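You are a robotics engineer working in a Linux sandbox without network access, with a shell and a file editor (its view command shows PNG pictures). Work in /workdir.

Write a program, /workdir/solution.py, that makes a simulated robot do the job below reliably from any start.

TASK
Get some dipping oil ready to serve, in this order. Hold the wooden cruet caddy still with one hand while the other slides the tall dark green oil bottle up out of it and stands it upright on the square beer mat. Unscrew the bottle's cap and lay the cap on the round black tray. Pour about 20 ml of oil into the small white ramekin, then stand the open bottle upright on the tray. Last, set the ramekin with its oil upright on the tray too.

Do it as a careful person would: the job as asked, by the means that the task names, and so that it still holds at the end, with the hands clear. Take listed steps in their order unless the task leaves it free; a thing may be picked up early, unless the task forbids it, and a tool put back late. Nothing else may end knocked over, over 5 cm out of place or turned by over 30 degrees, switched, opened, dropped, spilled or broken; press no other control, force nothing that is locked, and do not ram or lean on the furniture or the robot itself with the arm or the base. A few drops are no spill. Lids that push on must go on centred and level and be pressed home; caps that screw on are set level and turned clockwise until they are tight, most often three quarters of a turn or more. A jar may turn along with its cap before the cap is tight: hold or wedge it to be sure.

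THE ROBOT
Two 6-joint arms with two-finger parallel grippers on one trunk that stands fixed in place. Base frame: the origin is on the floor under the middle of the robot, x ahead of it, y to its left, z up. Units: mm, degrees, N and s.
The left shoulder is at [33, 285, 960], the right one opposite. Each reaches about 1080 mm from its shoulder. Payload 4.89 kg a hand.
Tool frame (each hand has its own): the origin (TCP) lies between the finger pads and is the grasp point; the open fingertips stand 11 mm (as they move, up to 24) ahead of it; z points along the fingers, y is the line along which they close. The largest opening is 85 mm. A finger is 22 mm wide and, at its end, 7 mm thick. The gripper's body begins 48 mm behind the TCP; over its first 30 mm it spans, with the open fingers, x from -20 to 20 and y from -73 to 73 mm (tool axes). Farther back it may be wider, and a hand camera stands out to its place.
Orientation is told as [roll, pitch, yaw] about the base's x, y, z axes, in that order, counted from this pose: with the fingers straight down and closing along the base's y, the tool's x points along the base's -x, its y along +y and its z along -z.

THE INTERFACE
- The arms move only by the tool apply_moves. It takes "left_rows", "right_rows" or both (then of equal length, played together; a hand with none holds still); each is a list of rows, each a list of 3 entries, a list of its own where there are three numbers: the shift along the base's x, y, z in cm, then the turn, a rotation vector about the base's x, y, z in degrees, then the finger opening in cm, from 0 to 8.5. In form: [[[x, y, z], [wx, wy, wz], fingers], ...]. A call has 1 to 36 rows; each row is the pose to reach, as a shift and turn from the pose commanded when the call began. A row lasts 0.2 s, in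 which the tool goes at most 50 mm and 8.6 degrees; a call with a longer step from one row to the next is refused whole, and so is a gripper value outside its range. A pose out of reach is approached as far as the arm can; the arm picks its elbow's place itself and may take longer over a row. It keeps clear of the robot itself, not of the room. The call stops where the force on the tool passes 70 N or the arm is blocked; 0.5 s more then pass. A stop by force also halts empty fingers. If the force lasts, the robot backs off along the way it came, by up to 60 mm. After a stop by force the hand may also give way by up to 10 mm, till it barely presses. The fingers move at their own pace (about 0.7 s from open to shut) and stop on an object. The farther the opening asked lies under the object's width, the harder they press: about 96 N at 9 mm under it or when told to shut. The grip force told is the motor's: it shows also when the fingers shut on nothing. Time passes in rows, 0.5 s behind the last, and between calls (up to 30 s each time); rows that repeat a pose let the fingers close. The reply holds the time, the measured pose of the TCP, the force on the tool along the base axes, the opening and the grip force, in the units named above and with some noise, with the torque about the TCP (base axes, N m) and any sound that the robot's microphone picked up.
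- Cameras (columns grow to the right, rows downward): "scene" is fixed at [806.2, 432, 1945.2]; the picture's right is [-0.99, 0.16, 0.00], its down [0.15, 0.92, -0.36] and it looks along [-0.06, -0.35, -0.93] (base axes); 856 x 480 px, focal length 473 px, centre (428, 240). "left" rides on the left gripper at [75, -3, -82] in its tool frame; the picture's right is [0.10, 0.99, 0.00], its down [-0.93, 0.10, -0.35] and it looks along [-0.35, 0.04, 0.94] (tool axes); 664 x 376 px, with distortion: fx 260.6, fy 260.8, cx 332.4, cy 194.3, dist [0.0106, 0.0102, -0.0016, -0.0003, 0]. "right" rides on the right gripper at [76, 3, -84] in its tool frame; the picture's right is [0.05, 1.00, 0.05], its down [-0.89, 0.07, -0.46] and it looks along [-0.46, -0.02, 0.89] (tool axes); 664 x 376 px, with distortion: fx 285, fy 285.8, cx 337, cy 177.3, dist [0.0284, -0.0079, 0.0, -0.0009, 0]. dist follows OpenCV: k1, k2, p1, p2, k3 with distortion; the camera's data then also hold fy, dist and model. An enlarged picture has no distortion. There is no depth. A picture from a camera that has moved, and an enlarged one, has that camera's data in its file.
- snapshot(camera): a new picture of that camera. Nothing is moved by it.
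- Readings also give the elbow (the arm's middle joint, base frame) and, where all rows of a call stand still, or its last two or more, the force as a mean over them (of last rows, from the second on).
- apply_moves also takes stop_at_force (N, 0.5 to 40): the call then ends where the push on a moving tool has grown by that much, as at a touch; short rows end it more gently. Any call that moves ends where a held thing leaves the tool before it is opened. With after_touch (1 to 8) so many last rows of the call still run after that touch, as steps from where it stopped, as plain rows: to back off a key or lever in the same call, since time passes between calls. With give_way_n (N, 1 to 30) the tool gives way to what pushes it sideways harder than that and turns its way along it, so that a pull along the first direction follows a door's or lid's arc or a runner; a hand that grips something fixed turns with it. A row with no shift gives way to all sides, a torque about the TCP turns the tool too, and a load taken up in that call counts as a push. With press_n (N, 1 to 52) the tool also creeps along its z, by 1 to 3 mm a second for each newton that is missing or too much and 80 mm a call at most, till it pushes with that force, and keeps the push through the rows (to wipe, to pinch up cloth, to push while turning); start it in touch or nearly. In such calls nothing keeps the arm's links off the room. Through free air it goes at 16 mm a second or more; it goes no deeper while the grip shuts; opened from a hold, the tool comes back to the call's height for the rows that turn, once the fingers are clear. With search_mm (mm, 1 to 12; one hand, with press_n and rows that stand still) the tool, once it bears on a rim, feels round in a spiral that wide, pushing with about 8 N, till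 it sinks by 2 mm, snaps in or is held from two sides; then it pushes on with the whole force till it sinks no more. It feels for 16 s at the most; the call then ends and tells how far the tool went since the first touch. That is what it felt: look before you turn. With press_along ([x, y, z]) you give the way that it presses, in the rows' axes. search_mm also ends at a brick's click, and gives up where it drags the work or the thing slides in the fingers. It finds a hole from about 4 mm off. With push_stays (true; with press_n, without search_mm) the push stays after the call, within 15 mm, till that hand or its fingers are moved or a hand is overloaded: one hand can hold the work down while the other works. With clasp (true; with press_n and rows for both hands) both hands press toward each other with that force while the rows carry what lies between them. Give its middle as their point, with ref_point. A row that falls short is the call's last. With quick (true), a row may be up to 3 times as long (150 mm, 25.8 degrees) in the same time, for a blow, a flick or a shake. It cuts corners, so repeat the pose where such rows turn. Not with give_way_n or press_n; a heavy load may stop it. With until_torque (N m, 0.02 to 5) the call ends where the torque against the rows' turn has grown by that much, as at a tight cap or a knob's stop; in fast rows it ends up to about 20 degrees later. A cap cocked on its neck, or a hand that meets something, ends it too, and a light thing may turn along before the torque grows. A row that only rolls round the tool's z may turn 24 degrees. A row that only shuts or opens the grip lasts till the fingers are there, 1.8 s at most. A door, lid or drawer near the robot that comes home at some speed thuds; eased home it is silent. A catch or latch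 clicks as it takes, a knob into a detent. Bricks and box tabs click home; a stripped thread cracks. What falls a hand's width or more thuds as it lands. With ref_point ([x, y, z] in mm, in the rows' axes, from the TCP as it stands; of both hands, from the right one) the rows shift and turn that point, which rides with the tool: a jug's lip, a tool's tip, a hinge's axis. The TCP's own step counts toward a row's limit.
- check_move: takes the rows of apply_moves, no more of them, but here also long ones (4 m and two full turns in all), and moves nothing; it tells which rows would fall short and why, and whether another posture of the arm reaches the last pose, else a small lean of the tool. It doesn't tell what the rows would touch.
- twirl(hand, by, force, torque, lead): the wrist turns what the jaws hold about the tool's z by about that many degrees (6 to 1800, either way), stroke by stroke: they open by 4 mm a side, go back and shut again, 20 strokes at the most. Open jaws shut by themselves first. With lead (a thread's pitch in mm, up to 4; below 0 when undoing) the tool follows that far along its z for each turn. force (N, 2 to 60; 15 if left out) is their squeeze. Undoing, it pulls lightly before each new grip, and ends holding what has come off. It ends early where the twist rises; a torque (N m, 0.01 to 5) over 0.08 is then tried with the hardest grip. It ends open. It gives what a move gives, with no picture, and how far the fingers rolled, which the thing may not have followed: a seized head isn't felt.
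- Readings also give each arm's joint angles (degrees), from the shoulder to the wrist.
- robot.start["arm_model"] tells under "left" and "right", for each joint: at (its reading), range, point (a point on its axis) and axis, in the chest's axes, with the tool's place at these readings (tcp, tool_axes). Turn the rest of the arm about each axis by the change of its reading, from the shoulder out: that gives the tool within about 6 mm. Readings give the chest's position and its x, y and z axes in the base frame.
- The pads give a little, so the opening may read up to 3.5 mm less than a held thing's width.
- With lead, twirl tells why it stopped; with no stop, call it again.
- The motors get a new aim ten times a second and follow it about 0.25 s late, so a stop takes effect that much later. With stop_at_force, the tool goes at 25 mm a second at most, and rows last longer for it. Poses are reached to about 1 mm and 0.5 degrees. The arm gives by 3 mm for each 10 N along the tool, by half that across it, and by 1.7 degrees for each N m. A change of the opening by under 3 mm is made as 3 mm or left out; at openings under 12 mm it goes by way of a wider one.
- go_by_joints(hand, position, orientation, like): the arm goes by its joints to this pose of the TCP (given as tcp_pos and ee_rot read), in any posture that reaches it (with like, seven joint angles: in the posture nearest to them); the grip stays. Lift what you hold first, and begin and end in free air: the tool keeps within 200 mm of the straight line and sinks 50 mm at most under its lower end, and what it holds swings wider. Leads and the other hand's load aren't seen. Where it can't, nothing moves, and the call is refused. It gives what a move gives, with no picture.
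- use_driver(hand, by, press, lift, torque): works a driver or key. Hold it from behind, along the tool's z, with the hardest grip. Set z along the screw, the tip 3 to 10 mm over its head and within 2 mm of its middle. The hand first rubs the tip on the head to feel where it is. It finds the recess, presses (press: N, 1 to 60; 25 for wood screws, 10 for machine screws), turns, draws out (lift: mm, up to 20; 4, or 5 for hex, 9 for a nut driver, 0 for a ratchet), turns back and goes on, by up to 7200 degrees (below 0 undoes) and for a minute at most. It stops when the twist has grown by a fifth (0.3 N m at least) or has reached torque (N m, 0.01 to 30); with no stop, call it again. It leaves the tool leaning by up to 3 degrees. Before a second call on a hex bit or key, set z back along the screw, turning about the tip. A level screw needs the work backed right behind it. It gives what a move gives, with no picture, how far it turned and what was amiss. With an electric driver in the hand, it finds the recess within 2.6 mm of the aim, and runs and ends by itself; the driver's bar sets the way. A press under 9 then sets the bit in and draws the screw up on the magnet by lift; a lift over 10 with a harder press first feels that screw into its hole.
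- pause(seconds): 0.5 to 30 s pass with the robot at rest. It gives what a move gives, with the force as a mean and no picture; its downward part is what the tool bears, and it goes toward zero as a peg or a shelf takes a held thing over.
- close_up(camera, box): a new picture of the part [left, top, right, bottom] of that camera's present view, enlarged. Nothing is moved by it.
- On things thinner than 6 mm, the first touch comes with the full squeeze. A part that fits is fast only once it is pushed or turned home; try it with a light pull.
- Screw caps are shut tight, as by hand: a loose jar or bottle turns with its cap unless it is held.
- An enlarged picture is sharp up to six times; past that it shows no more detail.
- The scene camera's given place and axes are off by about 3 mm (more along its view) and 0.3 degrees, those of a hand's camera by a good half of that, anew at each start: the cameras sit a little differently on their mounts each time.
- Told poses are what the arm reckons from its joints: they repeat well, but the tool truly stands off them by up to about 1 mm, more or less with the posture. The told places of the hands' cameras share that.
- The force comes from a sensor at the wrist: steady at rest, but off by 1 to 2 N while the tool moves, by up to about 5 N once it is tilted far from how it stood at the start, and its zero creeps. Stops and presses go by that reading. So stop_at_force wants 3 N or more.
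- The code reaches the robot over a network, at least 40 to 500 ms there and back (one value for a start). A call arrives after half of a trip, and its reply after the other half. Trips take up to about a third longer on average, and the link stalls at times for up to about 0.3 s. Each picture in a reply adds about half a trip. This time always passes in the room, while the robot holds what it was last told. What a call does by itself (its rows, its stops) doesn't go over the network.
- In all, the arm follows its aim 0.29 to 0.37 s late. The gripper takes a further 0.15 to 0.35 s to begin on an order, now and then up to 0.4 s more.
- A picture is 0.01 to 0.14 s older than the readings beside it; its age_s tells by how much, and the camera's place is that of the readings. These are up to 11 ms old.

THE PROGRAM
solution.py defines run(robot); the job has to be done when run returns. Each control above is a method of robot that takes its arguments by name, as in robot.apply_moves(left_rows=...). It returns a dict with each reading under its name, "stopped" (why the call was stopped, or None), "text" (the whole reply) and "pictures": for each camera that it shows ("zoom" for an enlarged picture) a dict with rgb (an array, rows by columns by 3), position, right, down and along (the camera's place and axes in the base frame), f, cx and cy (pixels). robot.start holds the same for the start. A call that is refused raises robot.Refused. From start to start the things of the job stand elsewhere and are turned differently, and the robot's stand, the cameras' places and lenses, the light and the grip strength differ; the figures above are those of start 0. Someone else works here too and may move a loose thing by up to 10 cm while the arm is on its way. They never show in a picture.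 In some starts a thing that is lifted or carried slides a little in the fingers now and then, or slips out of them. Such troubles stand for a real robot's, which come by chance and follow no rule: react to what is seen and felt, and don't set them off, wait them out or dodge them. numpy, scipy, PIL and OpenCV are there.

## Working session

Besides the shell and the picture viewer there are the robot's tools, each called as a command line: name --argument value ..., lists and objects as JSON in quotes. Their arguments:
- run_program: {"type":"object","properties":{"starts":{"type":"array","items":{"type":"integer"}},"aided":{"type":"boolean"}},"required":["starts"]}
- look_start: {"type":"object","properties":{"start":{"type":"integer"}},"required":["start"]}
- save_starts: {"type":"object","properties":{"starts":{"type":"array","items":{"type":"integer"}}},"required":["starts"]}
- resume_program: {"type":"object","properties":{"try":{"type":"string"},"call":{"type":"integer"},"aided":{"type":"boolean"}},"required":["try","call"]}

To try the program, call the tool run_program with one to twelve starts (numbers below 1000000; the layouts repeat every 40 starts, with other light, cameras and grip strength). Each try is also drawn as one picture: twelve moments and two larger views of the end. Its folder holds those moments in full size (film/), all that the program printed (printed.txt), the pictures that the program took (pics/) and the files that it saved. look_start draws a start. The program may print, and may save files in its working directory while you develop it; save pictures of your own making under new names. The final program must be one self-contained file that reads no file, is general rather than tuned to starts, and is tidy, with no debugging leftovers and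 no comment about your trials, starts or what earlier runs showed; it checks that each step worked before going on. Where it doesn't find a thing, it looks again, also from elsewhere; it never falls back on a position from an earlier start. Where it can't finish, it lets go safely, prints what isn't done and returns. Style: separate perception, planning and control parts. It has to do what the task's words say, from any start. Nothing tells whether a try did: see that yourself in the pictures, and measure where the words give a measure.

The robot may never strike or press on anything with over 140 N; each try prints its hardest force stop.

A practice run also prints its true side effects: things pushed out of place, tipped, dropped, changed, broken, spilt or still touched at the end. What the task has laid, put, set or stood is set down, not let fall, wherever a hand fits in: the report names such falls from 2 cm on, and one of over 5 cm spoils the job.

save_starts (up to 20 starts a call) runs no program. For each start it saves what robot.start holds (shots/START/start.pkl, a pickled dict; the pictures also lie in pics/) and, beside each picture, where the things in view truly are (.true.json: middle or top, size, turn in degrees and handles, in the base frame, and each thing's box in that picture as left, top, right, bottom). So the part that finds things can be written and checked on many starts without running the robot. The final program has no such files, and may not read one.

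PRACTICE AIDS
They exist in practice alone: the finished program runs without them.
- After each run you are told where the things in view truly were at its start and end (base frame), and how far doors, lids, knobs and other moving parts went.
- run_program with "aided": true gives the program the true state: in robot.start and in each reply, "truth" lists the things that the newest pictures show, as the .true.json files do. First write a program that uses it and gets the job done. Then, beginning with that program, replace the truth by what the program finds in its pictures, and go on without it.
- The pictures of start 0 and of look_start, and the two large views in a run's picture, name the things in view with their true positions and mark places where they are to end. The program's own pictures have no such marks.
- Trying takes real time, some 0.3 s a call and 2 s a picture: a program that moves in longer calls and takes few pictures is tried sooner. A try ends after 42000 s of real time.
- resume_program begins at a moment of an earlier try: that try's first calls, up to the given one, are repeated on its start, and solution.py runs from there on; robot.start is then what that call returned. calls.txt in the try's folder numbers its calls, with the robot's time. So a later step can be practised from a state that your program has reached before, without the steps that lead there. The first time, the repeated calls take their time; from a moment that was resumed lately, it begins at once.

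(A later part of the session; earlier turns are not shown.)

```bash
cd /workdir && cat parts/40_job.py
```

```text
# =============================================================================
# The job
# =============================================================================

MOVED = 14.0        # a thing that is found farther than this from where it was needs a new plan
ATTEMPTS = 6
SETTLING_TIME = 8.0     # seconds in which a pool of oil comes to rest


def displacement(before, after, point):
    return norm(transform(after @ inverse(before), point[None])[0] - point)


class Job:
    """The steps of the job; each takes up the work wherever an earlier attempt left it."""

    def __init__(self, robot):
        self.robot, self.world = robot, World(robot.start)
        self.eyes, self.hands = Eyes(robot, self.world), Hands(robot, self.world)
        self.caddy_home = None      # where the caddy was slid from
        self.dosing, self.gauge = Dosing(), OilGauge(self.eyes)

    # ---- getting about and looking

    def free_hands(self):
        return [hand for hand in HANDS if hand not in self.world.held]

    def stand_back(self, hand, sweep=NO_BALLS):
        """Takes a free hand to a lookout that is clear of the other arm and of what that will sweep."""
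        goal = plan_lookout(self.world, hand, np.vstack([sweep, self.world.arm_balls(OTHER[hand])]))
        if norm(origin(goal) - origin(self.world.tools[hand])) > 10.0:
            self.hands.travel(hand, goal, OPEN)

    def make_way(self, stance):
        if OTHER[stance.hand] not in self.world.held:
            self.stand_back(OTHER[stance.hand], stance.sweep(Space(self.world, stance.hand)))

    def go(self, hand, goal, opening=OPEN, short_of=None):
        """Takes a hand to a pose, but no farther than to where a load is seen to slide; tells whether it got there."""
        if hand not in self.world.held:
            self.hands.travel(hand, goal, opening, short_of)
            return True
        leg = 140.0 if self.world.holder("bottle") == hand else 1000.0
        return not any(self.has_slid(hand) for _ in self.hands.carry(hand, goal, leg, short_of))

    def approach(self, name, hand, goal, opening=OPEN):
        """Goes to a pose by a thing, unless a look from short of it shows that the thing has been moved."""
        before = self.world.position(name)
        if not self.go(hand, goal, opening, name):
            return False
        self.eyes.locate(name)
        return norm(self.world.position(name) - before) < MOVED and self.go(hand, goal, opening)

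    def look_around(self, target, without=()):
        """Takes the free hands to one view of a target after another, pausing at each."""
        for elevation, distance in ((45.0, 400.0), (65.0, 480.0), (35.0, 600.0)):
            for hand in self.free_hands():
                space = Space(self.world, hand, others=self.world.arm_balls(OTHER[hand]))
                sight_space = Space(self.world, hand, without, self.world.arm_balls(OTHER[hand]))
                poses, merits = viewpoints(sight_space, target + 40.0 * EZ, [distance], [elevation], 10.0)
                merits = space.rate(poses[:, None], gripper_balls(OPEN), merits)
                if np.isfinite(merits.max()):
                    self.hands.travel(hand, poses[merits.argmax()], OPEN)
                    yield hand

    def overviews(self):
        """Frees both hands, with the bottle back on the mat, and gives one camera after another a view of the table."""
        if self.world.holder("bottle"):
            self.bottle_to_mat()
        self.clear_hands()
        yield from ("scene", *HANDS)
        for name in ("tray", "ramekin"):
            yield from self.look_around((self.world.position(name) + self.world.middle) / 2, list(self.world.poses))

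    def find(self, name):
        """Brings a thing's pose up to date, from other viewpoints if need be."""
        if self.eyes.locate(name):
            return
        if name == "cap":
            finds = map(self.eyes.discover_cap, self.overviews())
        else:
            middle = transform(self.world.poses[name], self.eyes.outline(name).middle[None])[0]
            finds = (self.eyes.locate(name, 160.0) for _ in self.look_around(middle, (name, "caddy", "bottle")))
        if not any(finds):
            raise Failure(f"the {name} is not to be seen")

    def has_slid(self, hand):
        """Tells whether a hand holds the bottle and that has slid in its fingers; the grip is then corrected."""
        pose = self.eyes.bottle_slide(hand) if self.world.holder("bottle") == hand else None
        if pose is not None:
            before = self.hands.grips[hand]
            self.hands.note_slide(hand, pose)
            if before.firm and not self.hands.grips[hand].firm:
                raise Failure("the bottle has slid so far that it has to be gripped anew")
        return pose is not None

    def survey(self):
        world, eyes = self.world, self.eyes
        names = ("mat", "ramekin", "tray", "caddy")
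        world.poses, world.table_z, eyes.scene_error = {}, USUAL_TABLE_HEIGHT, np.zeros(3)
        overview = eyes.snapshot("scene")
        for name in names[:3]:
            world.poses.update((name, pose) for pose in eyes.scan(overview, name)[:1])
        if not world.poses:
            raise Failure("none of the things is to be seen")
        world.outline_work()
        world.poses = {}
        for hand in HANDS:
            self.stand_back(hand)

        views, groups = [eyes.snapshot(camera) for camera in ("scene", *HANDS)], {}
        for name in names:
            elsewhere = (eyes.snapshot(hand) for hand in self.look_around(world.middle + 250.0 * EZ, names))
            groups[name] = eyes.discover(name, chain(views, elsewhere))
            if not groups[name]:
                raise Failure(f"the {name} is not to be seen")
            world.table_z = np.average([origin(pose)[2] for pose in world.poses.values()],
                                       weights=[1 / eyes.doubts[found][2, 2] for found in world.poses])
        eyes.level(groups)
        world.outline_work()
        eyes.discover_clutter(views)
        elsewhere = self.look_around(world.position("caddy") + 180.0 * EZ, names)
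        if not any(eyes.discover_bottle() for _ in chain([None], elsewhere)):
            raise Failure("the bottle is not to be seen")

    # ---- taking and setting down

    def take(self, name, plan):
        """Grips a thing as planned, following it if it is moved, and lifts it; returns the hand."""
        world, hands = self.world, self.hands
        for _ in range(ATTEMPTS):
            stance, before = plan(), world.poses[name]
            self.make_way(stance)
            if not self.approach(name, stance.hand, stance.way_in[0], stance.grip.opening):
                continue
            self.find(name)
            stayed = norm(origin(world.tools[stance.hand]) - origin(stance.way_in[0])) < MOVED
            if stayed and displacement(before, world.poses[name], origin(stance.path[0])) < MOVED:
                break
        else:
            raise Failure(f"the {name} does not stay where it was seen")
        now = world.poses[name] if name == "caddy" else frame(world.position(name), before[:3, :3])
        stance = stance.moved(now @ inverse(before))
        hands.reach_in(stance, 12.0)
        hands.close(stance.hand)
        self.lift(stance)
        return stance.hand

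    def lift(self, stance):
        """Follows a stance's path, making up for a slide in the fingers before the load goes sideways."""
        hands, hand, heights = self.hands, stance.hand, origin(stance.path)[:, 2]
        top = np.argmax(heights > heights.max() - 1.0)
        if top > 0:
            hands.trace(hand, stance.path[1:top + 1])
        if self.has_slid(hand):
            change = inverse(stance.grip.pose) @ hands.grips[hand].pose
            hands.trace(hand, stance.path[top:] @ change, stop_at_force=12.0)
        elif top < len(heights) - 1:
            hands.trace(hand, stance.path[top + 1:])

    def put(self, hand, plan, support=None):
        """Sets a hand's load down as planned, following the support if it is moved."""
        world, hands = self.world, self.hands
        name = hands.grips[hand].thing
        for _ in range(ATTEMPTS):
            stance, before = plan(), world.poses.get(support)
            self.make_way(stance)
            if not (self.approach(support, hand, stance.path[-1]) if support else self.go(hand, stance.path[-1])):
                continue
            if support:
                self.eyes.locate(support)
                shift = world.position(support) - origin(before)
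                if norm(shift) > MOVED:
                    continue
                hands.trace(hand, frame(shift) @ stance.path[-1:])
            if hands.lower(hand, LIFT) < 8.0 or not self.has_slid(hand):
                return hands.release(hand)
        raise Failure(f"the {name} does not come to rest over its place")

    def park(self, hand, prospect=None):
        self.put(hand, lambda: plan_resting_place(self.world, hand, self.hands.grips[hand], prospect))

    def set_down(self, hand):
        """Sets a hand's load down right where it is, or else near by."""
        drop = free_drop(self.world, hand)
        if drop is None:
            return self.park(hand)
        self.hands.lower(hand, drop)
        self.hands.release(hand)

    def recover(self):
        """Draws back hands that are left idle, sets down a bottle that is slipping, and finds what was dropped."""
        world, hands = self.world, self.hands
        holder = world.holder("bottle")
        for hand, grip in list(hands.grips.items())[::-1]:
            if hand not in world.held or (grip.thing == "caddy" and not holder):
                hands.release(hand)
        if holder:
            self.has_slid(holder)
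            if not hands.grips[holder].firm:
                self.set_down(holder)
        for name in sorted(world.dropped):
            self.find(name)

    def let_go(self):
        for hand, grip in list(self.hands.grips.items())[::-1]:
            if grip.thing == "caddy":
                self.hands.release(hand)
            else:
                self.set_down(hand)

    def ways_to_carry(self, grips, positions):
        return [way for hand in self.free_hands() for way in carrying(self.world, hand, grips, positions)]

    def relay(self, name, spots, merits):
        """Moves a thing to one of the places with whichever hand can, changing the grip on the way if need be."""
        world, hands = self.world, self.hands
        hand, wanted = world.holder(name), f"move the {name}"
        if hand and not stances(Space(world, hand), hands.grips[hand], spots):
            self.park(hand)
        hand = world.holder(name) or self.take(name, lambda: best(self.ways_to_carry(GRIPS[name], spots), wanted))
        self.put(hand, lambda: best(relay_stances(Space(world, hand), hands.grips[hand], spots, merits), wanted))

    def fetch(self, name, hand, grips, positions):
        """Gets a thing into a hand, with a grip that can set it down at one of the positions."""
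        world = self.world
        if world.holder(name) == hand:
            return
        if world.holder(name) or not carrying(world, hand, grips, positions()):
            spots, merits = spots_to_take_from(world, hand, grips)
            if not world.holder(name) and not self.ways_to_carry(GRIPS[name], spots):
                self.relay(name, *spots_to_take_from(world, hand, GRIPS[name]))
            self.relay(name, spots, merits)
        self.take(name, lambda: best(carrying(world, hand, grips, positions()), f"take the {name}"))

    def on_tray(self, name):
        return norm((self.world.position(name) - self.world.position("tray"))[:2]) < tray_room(self.world, name)

    def bring_to_tray(self, name):
        world, hands = self.world, self.hands
        spots = lambda: tray_spots(world, name)
        if world.holder(name) or name in world.dropped or not self.on_tray(name):
            world.dropped.discard(name)
            self.find("tray")
            for rider in world.riders("tray"):
                self.eyes.locate(rider)
            hand = world.holder(name)
            if hand:
                ways = tray_stances(Space(world, hand), hands.grips[hand])
            else:
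                self.find(name)
                ways = self.ways_to_carry(GRIPS[name], spots())
            hand = ranked(ways)[0].hand if ways else tray_hand(world)
            if not ways and hand in world.held:
                self.park(hand)
            if hand != world.holder(name):
                self.fetch(name, hand, tray_grips(world, hand, name), spots)
            self.put(hand, lambda: plan_tray_place(world, hand, hands.grips[hand]), "tray")
        self.find(name)
        self.find("tray")
        if not self.on_tray(name):
            raise Failure(f"the {name} is not on the tray")

    # ---- the steps

    def slide_caddy(self, goal):
        hand = self.take("caddy", lambda: best(caddy_slides(self.world, goal, 2.0), "slide the caddy"))
        self.hands.release(hand)
        self.find("caddy")

    def steady_caddy(self):
        """Takes hold of the caddy, after sliding it round if both hands cannot get at it; returns the hand."""
        world = self.world
        if world.holder("caddy"):
            self.hands.release(world.holder("caddy"))
        if not steadying_holds(world):
            goal = plan_caddy_place(world)
            if self.caddy_home is None:
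                self.caddy_home = world.poses["caddy"]
            self.slide_caddy(goal)
        return self.take("caddy", lambda: best(steadying_holds(world), "hold the caddy"))

    def put_caddy_back(self):
        if self.caddy_home is not None:
            self.slide_caddy(best(caddy_returns(self.world, self.caddy_home), "slide the caddy back").destination)
            if not in_place(self.world.poses["caddy"], self.caddy_home, 1.5):
                raise Failure("the caddy is not back in its place")
            self.caddy_home = None

    def put_caddy_back_early(self):
        """Slides the caddy back at once, unless it would then bar the way to the bottle."""
        if self.caddy_home is not None:
            later = self.world.imagine("caddy", self.caddy_home)
            ways = (way for hand in HANDS for way in carrying(later, hand, GRIPS["bottle"], mat_spots(later)))
            if top_merit(ways) > 35.0:
                self.put_caddy_back()

    def bottle_to_mat(self):
        world, hands = self.world, self.hands
        on_mat = lambda: norm((world.position("bottle") - world.position("mat"))[:2]) < MAT_HALF - 28.0
        hand = world.holder("bottle")
        if hand is None and world.bottle_in_caddy():
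            taker = OTHER[self.steady_caddy()]
            hand = self.take("bottle", lambda: best(extractions(world, taker), "draw out the bottle"))
        elif hand is None and not on_mat():
            hand = self.take("bottle", lambda: best(self.ways_to_carry(NECK_GRIPS, mat_spots(world)), "reach the mat"))
        if hand:
            self.eyes.locate("mat")
            self.put(hand, lambda: best(mat_stances(Space(world, hand), hands.grips[hand]), "reach the mat"), "mat")
        if world.holder("caddy"):
            hands.release(world.holder("caddy"))
        self.find("bottle")
        self.find("mat")
        if not on_mat():
            raise Failure("the bottle is not on the mat")

    def grip_bottle(self):
        """Gets the bottle's body into the hand that is not on the tray's side, and returns that hand."""
        hand = OTHER[tray_hand(self.world)]
        self.fetch("bottle", hand, BODY_GRIPS, lambda: self.world.position("bottle"))
        return hand

    def unscrew_cap(self):
        world, hands = self.world, self.hands
        if not world.capped:
            return
        holder = self.grip_bottle()
        opener = OTHER[holder]
        for _ in range(ATTEMPTS):
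            stance = plan_unscrewing(world, holder, hands.grips[holder])
            self.make_way(stance)
            if self.go(holder, stance.path[0]):
                break
        stance = best(cap_stances(Space(world, opener, ["bottle"]), world.poses["bottle"]), "reach the cap")
        hands.travel(opener, stance.way_in[0], CAP_GRIP.opening)
        world.poses["cap"] = stance.place
        if not self.eyes.locate("cap", 30.0, 1):
            raise Failure("the cap is not to be seen")
        stance = stance.moved(world.poses["cap"] @ inverse(stance.place))
        hands.reach_in(stance, 8.0)
        if not hands.unscrew(opener):
            raise Failure("the cap did not come off")
        world.capped = False
        hands.hold(opener)
        hands.trace(opener, [slide(EZ, 45.0) @ world.tools[opener]], 8.0)
        roll = world.arms[opener].posture(world.tools[opener])[0][5] * world.arms[opener].sign
        hands.follow(opener, world.tools[opener] @ turn(EZ, np.linspace(0.0, -roll, 12)))

    def cap_to_tray(self):
        self.bring_to_tray("cap")

    def pour_oil(self):
        world, hands = self.world, self.hands
        hand = self.grip_bottle()
        watcher = OTHER[hand]
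        self.stand_back(watcher)
        self.find("ramekin")
        if not pourings(world, hand):
            self.park(hand, ramekin_access)
            self.relay("ramekin", *spots_to_pour_at(world, hand))
            self.grip_bottle()
        before, pouring = world.position("ramekin"), best(pourings(world, hand), "pour into the ramekin")
        if not self.approach("ramekin", hand, pouring.poses(world, POUR_TILTS[0])):
            raise Failure("the bottle has slid in the fingers, or the ramekin has been moved")
        hands.travel(watcher, plan_watch(world, pouring)[0], OPEN)
        try:
            self.lean(pouring, 60.0)
            self.find("ramekin")
            if norm(world.position("ramekin") - before) > MOVED:
                raise Failure("the ramekin is not where it was")
            self.gauge.aim(watcher)
            self.dose(pouring)
        finally:
            if world.holder("bottle"):
                self.lean(pouring, POUR_TILTS[0])

    def lean(self, pouring, tilt):
        now = angle_between(self.world.poses["bottle"][:3, 2], EZ)
        tilts = np.linspace(now, tilt, 2 + int(abs(tilt - now) / 4.0))[1:]
        self.hands.trace(pouring.hand, pouring.poses(self.world, tilts), 20.0)

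    def dose(self, pouring):
        """Pours dash after dash until the ramekin holds enough."""
        dosing = self.dosing
        dosing.oil = self.gauge.read()
        self.lean(pouring, dosing.tilt - dosing.SWING)
        while dosing.oil < dosing.ENOUGH:
            if self.has_slid(pouring.hand):
                dosing.tilt -= 0.7
                self.lean(pouring, dosing.tilt - dosing.SWING)
            self.hands.follow(pouring.hand, pouring.poses(self.world, dosing.dash()))
            self.hands.call("pause", seconds=SETTLING_TIME if dosing.oil else 1.5)
            dosing.note(self.gauge.read())

    def bottle_to_tray(self):
        self.bring_to_tray("bottle")

    def ramekin_to_tray(self):
        self.bring_to_tray("ramekin")

    def clear_hands(self):
        for hand in sorted(self.free_hands(), key=lambda hand: -origin(self.world.tools[hand])[0]):
            self.stand_back(hand)

    def attempt(self, what, step):
        """Tries a step a few times, beginning anew with the free hands drawn back; tells whether it was done."""
        self.world.dead_ends.clear()
        for again in range(ATTEMPTS):
            try:
                self.recover()
                if again and self.world.sides:
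                    self.clear_hands()
                step()
                return True
            except (Failure, self.robot.Refused, ValueError) as trouble:
                print(f"Trying to {what}: {trouble}")
        return False


def run(robot):
    job = Job(robot)
    steps = [("find the things", job.survey),
             ("stand the bottle on the beer mat", job.bottle_to_mat),
             ("unscrew the cap", job.unscrew_cap),
             ("lay the cap on the tray", job.cap_to_tray),
             ("pour the oil", job.pour_oil),
             ("stand the bottle on the tray", job.bottle_to_tray),
             ("set the ramekin on the tray", job.ramekin_to_tray),
             ("leave the bottle standing on the tray", job.bottle_to_tray)]
    tidying = [("leave the caddy in its place", job.put_caddy_back), ("take the hands away", job.clear_hands)]
    while steps and job.attempt(*steps[0]):
        if steps.pop(0)[1] == job.bottle_to_mat:
            job.attempt("slide the caddy back", job.put_caddy_back_early)
    if steps:
        job.attempt("let go", job.let_go)
    undone = [what for what, _ in steps] + [what for what, step in tidying if not job.attempt(what, step)]
    if undone:
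        print("Not done:", "; ".join(undone))
    else:
        print(f"Done, with about {job.dosing.oil:.0f} ml of oil in the ramekin.")
```

```bash
cd /workdir && sed -n 120,270p runs/041_start285/calls.txt | cut -c1-220; ls runs/041_start285/pics | grep png | tail -60 | tr '\n' ' '
```

```text
120 242.2 s snapshot
121 245.8 s apply_moves
122 246.3 s close_up
123 247.0 s snapshot
124 248.8 s close_up
125 249.7 s close_up
126 251.2 s apply_moves
127 255.2 s apply_moves
128 257.3 s apply_moves
129 259.6 s apply_moves
130 260.1 s close_up
131 261.0 s snapshot
132 261.8 s close_up
133 262.5 s close_up
134 266.7 s apply_moves
135 267.3 s snapshot
136 268.1 s close_up
137 268.8 s close_up
138 269.5 s close_up
139 270.4 s close_up
140 271.1 s close_up
141 271.9 s close_up
142 272.6 s close_up
143 273.4 s close_up
144 274.1 s close_up
145 274.9 s close_up
146 275.6 s close_up
147 276.3 s close_up
148 277.0 s close_up
149 277.8 s close_up
150 282.5 s apply_moves
151 283.0 s snapshot
152 283.8 s close_up
153 284.5 s close_up
154 285.3 s close_up
155 286.7 s apply_moves
156 287.3 s snapshot
157 288.1 s close_up
158 288.7 s close_up
159 289.4 s close_up
160 292.9 s apply_moves
161 295.2 s apply_moves
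162 297.1 s apply_moves
163 299.0 s apply_moves
164 302.7 s apply_moves
165 304.5 s apply_moves
166 305.0 s close_up
167 305.7 s close_up
168 306.5 s close_up
169 307.2 s close_up
170 307.9 s close_up
171 308.6 s close_up
172 309.3 s close_up
173 310.0 s close_up
174 310.7 s close_up
175 311.5 s close_up
176 316.2 s apply_moves
177 316.7 s snapshot
178 317.7 s close_up
179 318.4 s close_up
180 319.3 s close_up
181 320.8 s apply_moves
182 321.4 s snapshot
183 322.1 s close_up
184 322.8 s close_up
185 323.6 s close_up
186 327.1 s apply_moves
187 329.4 s apply_moves
188 331.2 s apply_moves
189 333.1 s apply_moves
190 336.8 s apply_moves
191 338.9 s apply_moves
192 339.3 s close_up
193 340.1 s close_up
194 340.9 s close_up
195 341.7 s close_up
196 342.5 s close_up
197 343.2 s close_up
198 343.9 s close_up
199 344.6 s close_up
200 345.3 s close_up
201 346.0 s close_up
202 350.7 s apply_moves
203 351.2 s snapshot
204 351.9 s close_up
205 352.6 s close_up
206 353.4 s close_up
207 354.9 s apply_moves
208 355.4 s snapshot
209 356.1 s close_up
210 356.8 s close_up
211 357.5 s close_up
212 360.9 s apply_moves
213 363.1 s apply_moves
214 365.3 s apply_moves
215 367.1 s apply_moves
216 370.8 s apply_moves
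217 372.9 s apply_moves
218 373.3 s close_up
219 374.1 s close_up
220 374.8 s close_up
221 375.6 s close_up
222 376.3 s close_up
223 377.1 s close_up
224 377.9 s close_up
225 378.6 s close_up
226 379.4 s close_up
227 380.1 s close_up
228 385.1 s apply_moves
229 385.7 s snapshot
230 386.6 s close_up
231 387.3 s close_up
232 388.8 s apply_moves
233 389.3 s snapshot
234 390.1 s close_up
235 390.8 s close_up
236 394.5 s apply_moves
237 400.9 s apply_moves
238 402.7 s apply_moves
239 404.5 s apply_moves
240 408.2 s apply_moves
241 410.2 s apply_moves
242 410.8 s close_up
243 411.5 s close_up
244 412.4 s close_up
245 413.1 s close_up
246 413.8 s close_up
247 414.5 s close_up
248 415.2 s close_up
249 415.9 s close_up
250 416.6 s close_up
251 417.3 s close_up
252 422.1 s apply_moves
253 422.6 s snapshot
254 423.3 s close_up
255 424.0 s close_up
256 424.8 s close_up
257 426.4 s apply_moves
258 426.9 s snapshot
259 427.6 s close_up
260 428.3 s close_up
261 432.2 s apply_moves
262 434.4 s apply_moves
263 436.4 s apply_moves
264 438.3 s apply_moves
265 441.9 s apply_moves
266 444.0 s apply_moves
205_zoom.png 208_left.png 209_zoom.png 210_zoom.png 211_zoom.png 213_left.png 214_zoom.png 215_zoom.png 216_zoom.png 224_zoom.png 225_zoom.png 226_zoom.png 227_zoom.png 228_zoom.png 229_zoom.png 230_zoom.png 231_zoom.png 232_zoom.png 233_zoom.png 236_left.png 237_zoom.png 238_zoom.png 239_zoom.png 241_left.png 242_zoom.png 243_zoom.png 244_zoom.png 252_zoom.png 253_zoom.png 254_zoom.png 255_zoom.png 256_zoom.png 257_zoom.png 258_zoom.png 259_zoom.png 260_zoom.png 261_zoom.png 263_left.png 264_zoom.png 265_zoom.png 267_left.png 268_zoom.png 269_zoom.png 277_zoom.png 278_zoom.png 280_zoom.png 281_zoom.png 282_zoom.png 283_zoom.png 284_zoom.png 285_zoom.png 286_zoom.png 287_zoom.png 289_left.png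 290_zoom.png 291_zoom.png 292_zoom.png 294_left.png 295_zoom.png 296_zoom.png 
```

```bash
cd /workdir && cat parts/14_eyes.py parts/30_control.py
```

```text
ANYWHERE = np.diag([200.0, 200.0, 2.5]) ** 2     # the doubt about a thing of which only the height is known


def fuse(sightings):
    """The pose that best agrees with the sightings, turned like the first, and the doubt that is left."""
    weights = np.linalg.inv([sighting.doubt for sighting in sightings])
    doubt = np.linalg.inv(weights.sum(0))
    position = doubt @ sum(weight @ origin(sighting.pose) for weight, sighting in zip(weights, sightings))
    return frame(position, sightings[0].pose[:3, :3]), doubt


def agreeing(sightings):
    """The strongest group of sightings that agree within their doubts, the best one first."""
    def agree(a, b):
        gap = origin(a.pose) - origin(b.pose)
        return gap @ np.linalg.solve(a.doubt + b.doubt, gap) < 3.2 ** 2

    groups = [[other for other in ranked(sightings) if agree(one, other)] for one in sightings if one.camera]
    return max(groups, key=lambda group: sum(sighting.merit for sighting in group), default=[])


class Eyes:
    """Takes the pictures and keeps the world's poses up to date."""

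    def __init__(self, robot, world):
        self.robot, self.world = robot, world
        self.lenses = {camera: View(camera, picture) for camera, picture in robot.start["pictures"].items()}
        self.scene_error = np.zeros(3)
        self.doubts = {}
        self.old_specks = None      # what looked like a loose cap from the outset

    def corrected(self, view):
        if view.camera == "scene":
            view.pose = frame(-self.scene_error) @ view.pose
        return view

    def lens(self, camera):
        """A camera as it stands now, without a new picture."""
        view = copy(self.lenses[camera])
        if camera in HANDS:
            view.pose = self.world.tools[camera] @ self.world.arms[camera].mount
        return self.corrected(view)

    def snapshot(self, camera):
        return self.corrected(View(camera, self.robot.snapshot(camera=camera)["pictures"][camera]))

    def close_up(self, camera, points, margin):
        lens = self.lens(camera)
        uv = lens.project(points)[0]
        margin = margin * lens.pixels_per_mm(points.mean(0))
        low = np.clip(uv.min(0) - margin, 0, lens.size - 24)
        high = np.clip(uv.max(0) + margin, low + 23, lens.size - 1)
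        if np.any(high - low > 0.85 * lens.size):
            return self.snapshot(camera)
        reply = self.robot.close_up(camera=camera, box=[int(edge) for edge in (*low, *high)])
        return self.corrected(View(camera, reply["pictures"]["zoom"]))

    def screens(self, *without):
        """Balls of all that may hide a thing."""
        arms = [self.world.arm_balls(hand) + (0, 0, 0, 2.0) for hand in HANDS]
        return np.vstack(arms + [self.world.thing_balls(without) + (0, 0, 0, 1.0)])

    def look(self, camera, name, outline, pose, margin):
        view = self.close_up(camera, transform(pose, outline.points), margin)
        return Look(view, outline, pose, self.screens(*self.world.parts(name)))

    def outline(self, name):
        if name == "bottle":
            return bottle_outline(self.world.capped, 110.0 if self.world.bottle_in_caddy() else 0.0)
        return OUTLINES[name]

    def cameras_on(self, name, least=IN_VIEW):
        """The cameras that should have a thing in view, the best one first."""
        outline, pose, worth = self.outline(name), self.world.poses[name], {}
        screens, middle = self.screens(*self.world.parts(name)), transform(pose, outline.middle[None])[0]
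        for camera in HANDS if name == "bottle" else (*HANDS, "scene"):
            lens = self.lens(camera)
            points, _, _, shows = outline.seen(lens, pose)
            share = np.sum(shows & lens.shows(points, lens.nearness(screens))) / max(shows.sum(), 1)
            grazing = name in ("mat", "tray", "ramekin") and unit(lens.eye - middle)[2] < 0.22
            if share > least and lens.project(middle)[1] > 60.0 and not grazing:
                worth[camera] = share ** 2 / (600.0 + norm(lens.eye - middle))
        return sorted(worth, key=worth.get, reverse=True)

    def sighting(self, name, camera, reach):
        """A thing as a camera sees it, where it was or else up to reach from there; None if it does not."""
        pose = self.world.poses[name]
        look = self.look(camera, name, self.outline(name), pose, reach + 15.0)
        poses, freedom = variants(name, pose)
        found = look.sight(pose[None], 16.0, freedom + "z")
        if found.merit < 0.5:
            elsewhere = look.sight(poses, reach, freedom + "z")
            if elsewhere.merit > found.merit + 0.1:
                found = elsewhere
        if name == "cap" and self.world.cap_tumbled and not found.convincing:
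            found = lying_cap(self.close_up(camera, transform(pose, CAP_RADIUS * EZ[None]), 45.0), origin(pose))
        return found if found.convincing else None

    def locate(self, name, reach=115.0, wanted=2):
        """Looks for a thing near where it was; returns the sightings that placed it."""
        before = self.world.poses[name]
        memory = Sighting(before, self.doubts.get(name, ANYWHERE) + 2.0 ** 2 * np.eye(3))
        sightings, group, seen = [memory], [], []
        for camera in self.cameras_on(name):
            if len(seen) < wanted:
                sightings += filter(None, [self.sighting(name, camera, reach)])
                group = agreeing(sightings)
                seen = [sighting for sighting in group if sighting.camera]
        if sum(sighting.merit for sighting in group) < 0.4:
            return []
        pose, self.doubts[name] = fuse(seen + [memory if len(group) > len(seen) else Sighting(before, ANYWHERE)])
        if name == "caddy" and pose[:3, 0] @ before[:3, 0] < 0:
            pose = pose @ turn(EZ, 180.0)
        self.world.set_pose(name, pose)
        return seen

    def bottle_slide(self, hand):
        """The pose to which the bottle has slid in a hand's fingers, or None if it has stayed put."""
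        height, opening = origin(self.world.held[hand][1])[2], self.world.openings[hand]
        felt = np.interp(opening, (21.0, 49.0), (231.0, 177.0), right=0.0)      # below there it is thicker
        pivot, pose = max(height, felt) * EZ, self.world.poses["bottle"] @ slide(EZ, height)
        outline = self.outline("bottle").about(pivot)
        looks = [self.look(camera, "bottle", outline, pose, 70.0) for camera in self.cameras_on("bottle", 0.15)]
        if looks:
            amounts, gain = fit_slide(looks, pose, TAPER_SLIDE if 23.5 < opening < 49.0 else BODY_SLIDE)
            pose = nudge(pose, SLIDE, amounts) if gain > 16.0 else pose
        pose = pose @ frame(-pivot)
        moved = transform(pose - self.world.poses["bottle"], np.array([0 * EZ, BOTTLE_HEIGHT * EZ]))
        return pose if norm(moved).max() > 7.0 else None

    def scan(self, view, name):
        """Places anywhere on the table where a picture may show a thing, the likeliest first."""
        middle = np.array([TABLE_X.mean(), TABLE_Y.mean(), self.world.table_z])
        poses, freedom = variants(name, frame(middle))
        if name == "tray":
            poses, freedom = np.array([nudge(poses[0], "w", [size]) for size in spread(14.0, 2.0)]), "xyw"
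        outline, screens = OUTLINES[name], self.screens(*self.world.poses)
        places = search([Look(view, outline, poses[0], screens)], poses, TABLE_REACH, 6)
        fits = [Look(view, outline, pose, screens).refine(pose, freedom) for pose in places]
        others = [self.world.footprint(other) for other in self.world.poses if other != name]
        return [fit.pose for fit in ranked(fits) if all(outside_hull(other, origin(fit.pose)) > 0 for other in others)]

    def discover(self, name, views):
        """Searches whole pictures for a thing and confirms it in close-ups; returns those sightings."""
        for view in views:
            for pose in self.scan(view, name):
                self.world.poses[name], self.doubts[name] = pose, np.diag([200.0, 200.0, 10.0]) ** 2
                group = self.locate(name, 30.0, 3)
                if sum(sighting.merit for sighting in group) > 0.55:
                    return group
        self.world.poses.pop(name, None)
        return []

    def discover_bottle(self):
        """Finds the bottle in the caddy, and turns the caddy's frame so that the bottle stands at -x."""
        world = self.world
        world.poses["bottle"], self.doubts["bottle"] = frame(world.position("caddy") + CADDY_FLOOR * EZ), ANYWHERE
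        if not (self.locate("bottle", 60.0) and world.bottle_in_caddy()):
            del world.poses["bottle"]
            return False
        if (world.position("bottle") - world.position("caddy")) @ world.poses["caddy"][:3, 0] > 0:
            world.poses["caddy"] = world.poses["caddy"] @ turn(EZ, 180.0)
        return True

    def discover_cap(self, camera):
        """Searches a whole picture for a speck that was not there at first, and confirms it as the cap in close-ups."""
        world, before, view = self.world, self.world.poses["cap"], self.snapshot(camera)
        feet = grid(TABLE_X, TABLE_Y, [world.table_z])
        free = [outside_hull(world.footprint(name), feet) > 12.0 for name in ("caddy", "ramekin", "mat")]
        free += [outside_hull(world.table, feet) < 150.0, self.old_specks.query(feet)[0] > 20.0,
                 view.shows(feet + CAP_RADIUS * EZ, view.nearness(self.screens("cap")))]
        contrast = speck_contrast(view, feet) * np.all(free, 0)
        world.cap_tumbled = True
        for _ in range(3):
            if contrast.max() > 0.4:
                foot = feet[contrast.argmax()]
                world.poses["cap"], self.doubts["cap"] = frame((*foot[:2], world.ground(foot))), ANYWHERE
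                if sum(sighting.merit for sighting in self.locate("cap", 20.0)) > 0.33:
                    return True
                contrast[norm(feet - foot) < 3 * CAP_RADIUS] = 0.0
        world.poses["cap"] = before
        return False

    def level(self, groups):
        """Stands the things on the table, and takes the scene camera's error from their first sightings."""
        world, errors = self.world, []
        for name, group in groups.items():
            on_table = Sighting(frame((*world.position(name)[:2], world.table_z)), ANYWHERE * np.diag([1, 1, 0.1]))
            world.poses[name], self.doubts[name] = fuse(group + [on_table])
            errors += [origin(one.pose) - world.position(name) for one in group
                       if one.camera == "scene" and len(group) > 1 and name != "tray"]
        self.scene_error = np.median(errors, 0) if errors else np.zeros(3)

    def discover_clutter(self, views):
        """Finds what else stands on the table: the menu, and low things along the side that it stands on."""
        world, views = self.world, [self.corrected(view) for view in views]
        cells = grid(TABLE_X, TABLE_Y, [world.table_z])
        self.old_specks = cKDTree(cells[speck_contrast(views[0], cells) > 0.3])
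        menu = find_menu(views, world.table_z, self.screens())
        if menu is not None:
            menu_balls = placed(menu, SOLIDS["menu"])
            cells = world.back_corner(cells, origin(menu))
            cells = cells[~looks_bare(views[0], cells, np.vstack([self.screens(), menu_balls + (0, 0, 0, 3.0)]))]
            columns = cells + np.arange(CLUTTER_HEIGHT, 0.0, -20.0)[:, None, None] * EZ
            world.clutter = np.vstack([menu_balls, *balls_at(columns, GRAIN)])
            world.outline_work(menu_balls)


class OilGauge:
    """Reads the oil in the ramekin with a hand's camera: a film by its colour, a pool by its level."""

    FLOOR, FLOOR_RADIUS, FLARE = 8.1, 36.8, 0.09
    HEIGHTS = np.arange(3.0, 36.0, 0.2)
    TINT = 28.0         # ml for each unit by which the floor's log colour gets yellower
    FAINTEST = 2.0      # ml that can be told from a change in the light
    SHALLOWEST = 8.0    # ml that show a level
    UNSETTLED = 6.0     # ml by which the level of oil that has not come to rest may read too low

    def __init__(self, eyes):
        self.eyes, self.camera, self.pose = eyes, None, None
        self.bare, self.wet = np.inf, False     # how yellow the floor is without oil; whether any has been seen

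    def aim(self, camera):
        self.camera, self.pose = camera, self.eyes.world.poses["ramekin"]
        self.bare = self.bare if self.wet else np.inf

    def look(self):
        """A new look at the ramekin, which has to be still in its place."""
        view = self.eyes.close_up(self.camera, transform(self.pose, OUTLINES["ramekin"].points), 12.0)
        look = Look(view, OUTLINES["ramekin"], self.pose, self.eyes.screens("ramekin") + (0, 0, 0, 4.0))
        found = look.refine(self.pose, "xyz")
        if found.match < 0.75 or norm(np.cross(origin(found.pose - self.pose), view.pose[:3, 2])) > 8.0:
            raise Failure("the ramekin is not where it was")
        self.pose = found.pose
        return look

    def colours(self, look, points):
        """Log colours at points inside the ramekin, masked where something hides them."""
        view, eye = look.view, look.view.eye - origin(self.pose)
        at_rim = points + (eye - points) * ((RAMEKIN_HEIGHT - points[..., 2:]) / (eye[2] - points[..., 2:]))
        colour = sample(view.log_colour(blur=0.8), view.project(points + origin(self.pose))[0])
        hidden = (norm(at_rim[..., :2]) > 38.5) | ~view.shows(points + origin(self.pose), look.nearness)
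        return [np.ma.array(channel, mask=hidden) for channel in np.moveaxis(colour, -1, 0)]

    def pool(self, look):
        """Millilitres by the level, which is the sharp edge at which the far wall's yellow ends."""
        radii = self.FLOOR_RADIUS + self.FLARE * (self.HEIGHTS - self.FLOOR)
        around = heading(azimuth(origin(self.pose) - look.view.eye) + np.arange(-45.0, 45.0, 0.5))
        _, green, blue = self.colours(look, radii[:, None, None] * around + self.HEIGHTS[:, None, None] * EZ)
        white = np.ma.median((green - blue)[self.HEIGHTS > 22.0])
        yellow = (np.ma.median(green - blue, 1) - white).filled(0.0)
        level = self.HEIGHTS[np.argmin(yellow > max(0.12, 0.35 * yellow[:10].mean()))]
        if level < self.FLOOR + 1.0:
            return 0.0
        depth = step_position(self.HEIGHTS, np.gradient(blue, axis=0).mean(1).filled(0.0), level) - self.FLOOR
        return np.pi * (self.FLOOR_RADIUS + self.FLARE * depth / 2) ** 2 * max(depth, 0.0) / 1000.0

    def read(self):
        """Millilitres in the ramekin."""
        look, floor = self.look(), grid(spread(36.0, 1.5), spread(36.0, 1.5), [self.FLOOR])
        _, green, blue = self.colours(look, floor[norm(floor[:, :2]) < self.FLOOR_RADIUS - 1.0])
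        if not green.count():
            raise Failure("the ramekin's floor is hidden")
        yellow, pool = np.mean(green - blue), self.pool(look)
        oil = np.clip(self.TINT * (yellow - self.bare), pool, max(pool, self.SHALLOWEST) + self.UNSETTLED)
        self.wet = self.wet or oil > self.FAINTEST
        if self.wet:
            return oil
        self.bare = min(yellow, self.bare + 0.02)       # follows the shadows as they shift
        return 0.0


def step_position(places, slope, near):
    """The middle of the steepest rise near a place."""
    slope = np.convolve(slope, np.hanning(11), "same") * (np.abs(places - near) < 2.5)
    top = np.maximum(slope - 0.6 * slope.max(), 0)
    return places @ top / top.sum() if top.any() else near


# =============================================================================
# Control
# =============================================================================

MAX_ROWS, ROW_SHIFT, ROW_TURN, CALL_TURN = 36, 48.0, 8.2, 165.0
OPEN = 85.0


def eased(waypoints, step, step_angle):
    """Poses along the legs between waypoints that start and end each leg slowly."""
    poses = []
    for leg in zip(waypoints[:-1], waypoints[1:]):
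        fine, at = line(leg, step / 4, step_angle / 4), 0
        while at < len(fine) - 1:
            at += min(4, 1 + at, (len(fine) - at) // 2)
            poses.append(fine[at])
    return np.array(poses)


class Hands:
    """Moves the hands and keeps the world's picture of them up to date."""

    def __init__(self, robot, world):
        self.robot, self.world, self.reply = robot, world, robot.start
        self.fingers = {hand: OPEN for hand in HANDS}
        self.grips = {}     # hand -> grip, from its way in until it has drawn back

    def call(self, control, **arguments):
        self.reply = getattr(self.robot, control)(**arguments)
        self.world.update(self.reply)
        for hand, (name, _) in list(self.world.held.items()):
            if self.world.openings[hand] < max(0.35 * self.grips[hand].width, self.fingers[hand] + 1.0):
                self.world.let_go(hand)
                self.world.dropped.add(name)
                raise Failure(f"the {name} slipped out of the {hand} hand")
        return self.reply["stopped"]

    def play(self, hand, poses, **options):
        """Sends a hand through poses, one to a row; returns why it stopped early, if it did."""
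        poses = line([self.world.tools[hand], *poses], ROW_SHIFT, ROW_TURN)[1:]
        while len(poses):
            here = self.world.tools[hand]
            count = np.argmax(np.r_[norm(turn_between(here, poses[:MAX_ROWS])) > CALL_TURN, True])
            part, poses = poses[:count], poses[count:]
            rows = [[(shift / 10).tolist(), spin.tolist(), self.fingers[hand] / 10]
                    for shift, spin in zip(origin(part) - origin(here), turn_between(here, part))]
            stopped = self.call("apply_moves", **{hand + "_rows": rows}, **options)
            if stopped and "blocked" in stopped:
                self.world.note_obstacle(hand, np.array([here, *part]))
                raise Failure(f"the {hand} arm is blocked")
            if stopped:
                return stopped
        return None

    def follow(self, hand, poses, **options):
        stopped = self.play(hand, poses, **options)
        here = self.world.tools[hand]
        if norm(origin(here) - origin(poses[-1])) > 6.0 or norm(turn_between(here, poses[-1])) > 3.5:
            raise Failure(f"the {hand} hand did not arrive ({stopped or 'it fell short'})")

    def trace(self, hand, path, step=10.0, **options):
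        """Follows a path closely, from where the hand is."""
        fine = line([self.world.tools[hand], *path], step / 8, 0.5)
        self.follow(hand, fine[::-8][::-1], **options)

    def way_to(self, hand, goal, gear, short_of):
        space = Space(self.world, hand, others=self.world.arm_balls(OTHER[hand]))
        way = Router(space, self.world.tools[hand], goal, gear).find()
        return cut_short(space, way, gear, short_of) if short_of else way

    def travel(self, hand, goal, opening, short_of=None):
        """Takes a free hand to a pose by a clear way, and its fingers to an opening."""
        self.fingers[hand] = min(opening, self.fingers[hand])
        gear = np.vstack([gripper_balls(opening), gripper_balls(self.fingers[hand])])
        self.follow(hand, eased(self.way_to(hand, goal, gear, short_of), 44.0, 7.5))
        if opening > self.fingers[hand]:
            self.set_fingers(hand, opening)

    def carry(self, hand, goal, leg, short_of=None):
        """Takes a load to a pose by a clear way, pausing after each leg of up to this length."""
        for pose in line(self.way_to(hand, goal, self.world.gear(hand), short_of), leg, leg / 3)[1:]:
            self.follow(hand, eased([self.world.tools[hand], pose], 32.0, 6.0))
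            yield

    def set_fingers(self, hand, opening):
        self.fingers[hand] = opening
        self.play(hand, [self.world.tools[hand]] * 2)

    def reach_in(self, stance, force):
        self.grips[stance.hand] = stance.grip
        self.trace(stance.hand, stance.way_in[::6], 5.0, stop_at_force=force)

    def close(self, hand):
        grip = self.grips[hand]
        self.set_fingers(hand, 0.0)
        if not -4.5 < self.world.openings[hand] - grip.width < 4.0:
            raise Failure(f"the {hand} hand missed the {grip.thing}")
        self.hold(hand)

    def hold(self, hand):
        self.world.held[hand] = self.grips[hand].thing, self.grips[hand].pose
        self.world.dropped.discard(self.grips[hand].thing)
        self.world.update(self.reply)

    def note_slide(self, hand, pose):
        self.grips[hand] = replace(self.grips[hand], pose=inverse(pose) @ self.world.tools[hand])
        self.hold(hand)

    def lower(self, hand, drop):
        """Lowers a load that is expected to land after drop until it is felt to; returns how much sooner it did."""
        name, floor, last = self.grips[hand].thing, origin(self.world.tools[hand])[2] - drop, np.inf
        for _ in range(4):
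            left = origin(self.world.tools[hand])[2] - floor
            heights = np.r_[np.arange(left - 4.0, 8.0, -4.0), np.arange(min(left - 1.5, 8.0), -32.0, -1.5)]
            if not self.play(hand, slide(EZ, heights - left) @ self.world.tools[hand], stop_at_force=4.0):
                break
            left = origin(self.world.tools[hand])[2] - floor
            if left < 6.0 or last - left < 2.0:
                self.note_slide(hand, slide(EZ, -left) @ self.world.poses[name])
                return left
            last = left
        raise Failure(f"the {name} did not land")

    def release(self, hand):
        """Opens the fingers and draws the hand straight back."""
        grip = self.grips.pop(hand)
        self.world.let_go(hand)
        self.set_fingers(hand, grip.opening)
        self.trace(hand, [self.world.tools[hand] @ slide(EZ, -grip.reach)], 14.0)

    def unscrew(self, hand):
        """Turns the cap between the fingers until it comes off; tells whether it did."""
        for _ in range(3):
            self.call("twirl", hand=hand, by=-900.0, force=30.0, torque=2.5, lead=-3.0)
            holding = self.world.openings[hand] < CAP_GRIP.width + 1.5
            self.fingers[hand] = CAP_GRIP.width + (-5.0 if holding else 8.0)
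            if holding:
                return self.world.openings[hand] > CAP_GRIP.width - 4.5
        return False
```

```bash
cd /workdir && grep -n "tray_room\|TRAY_" parts/*.py; python - <<'E'
import cv2,glob,numpy as np
fs=sorted(glob.glob('runs/041_start285/pics/*.png'))
fs=[f for f in fs if 150<=int(f.split('/')[-1][:3])<=216]
ims=[]
for f in fs[-40:]:
    im=cv2.resize(cv2.imread(f),(380,240)); cv2.putText(im,f.split('/')[-1],(4,16),0,0.6,(255,255,255),2); ims.append(im)
while len(ims)%5: ims.append(np.zeros_like(ims[0]))
cv2.imwrite('/tmp/a.png',np.vstack([np.hstack(ims[i:i+5]) for i in range(0,len(ims),5)]))
E
```

```text
parts/00_base.py:35:TRAY_RADIUS, TRAY_RIM, TRAY_FLOOR = 175.0, 24.0, 5.0
parts/05_model.py:36:          "tray": balls_at(ring(TRAY_RADIUS - GRAIN, TRAY_RIM - GRAIN, 150)[0], GRAIN),
parts/05_model.py:39:              "ramekin": ring(RAMEKIN_RADIUS, 0, 16)[0], "tray": ring(TRAY_RADIUS, 0, 36)[0],
parts/05_model.py:193:        floors = {"caddy": CADDY_FLOOR, "tray": TRAY_FLOOR, "mat": MAT_THICKNESS}
parts/10_see.py:142:    return Outline(Outline.piece(ring(TRAY_RADIUS - 2.0, TRAY_RIM - 2.0, 72), GREYER, 2.0), roughness=2.0)
parts/20_plan.py:394:def tray_room(world, name):
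parts/20_plan.py:396:    return TRAY_RADIUS * norm(world.poses["tray"][:3, 0]) - norm(FOOTPRINTS[name]).max() - 16.0
parts/20_plan.py:400:    room = tray_room(world, name) - 22.0
parts/20_plan.py:401:    positions = np.vstack([ring(room, TRAY_FLOOR, 18)[0], ring(room / 2, TRAY_FLOOR, 7)[0]]) + world.position("tray")
parts/20_plan.py:577:        height = np.maximum(RAMEKIN_HEIGHT + 32.0, TRAY_RIM + 7.0 + mouth[..., 2] - (gear @ (0, 0, 1, -1)).min(-1))
parts/40_job.py:237:        return norm((self.world.position(name) - self.world.position("tray"))[:2]) < tray_room(self.world, name)
```

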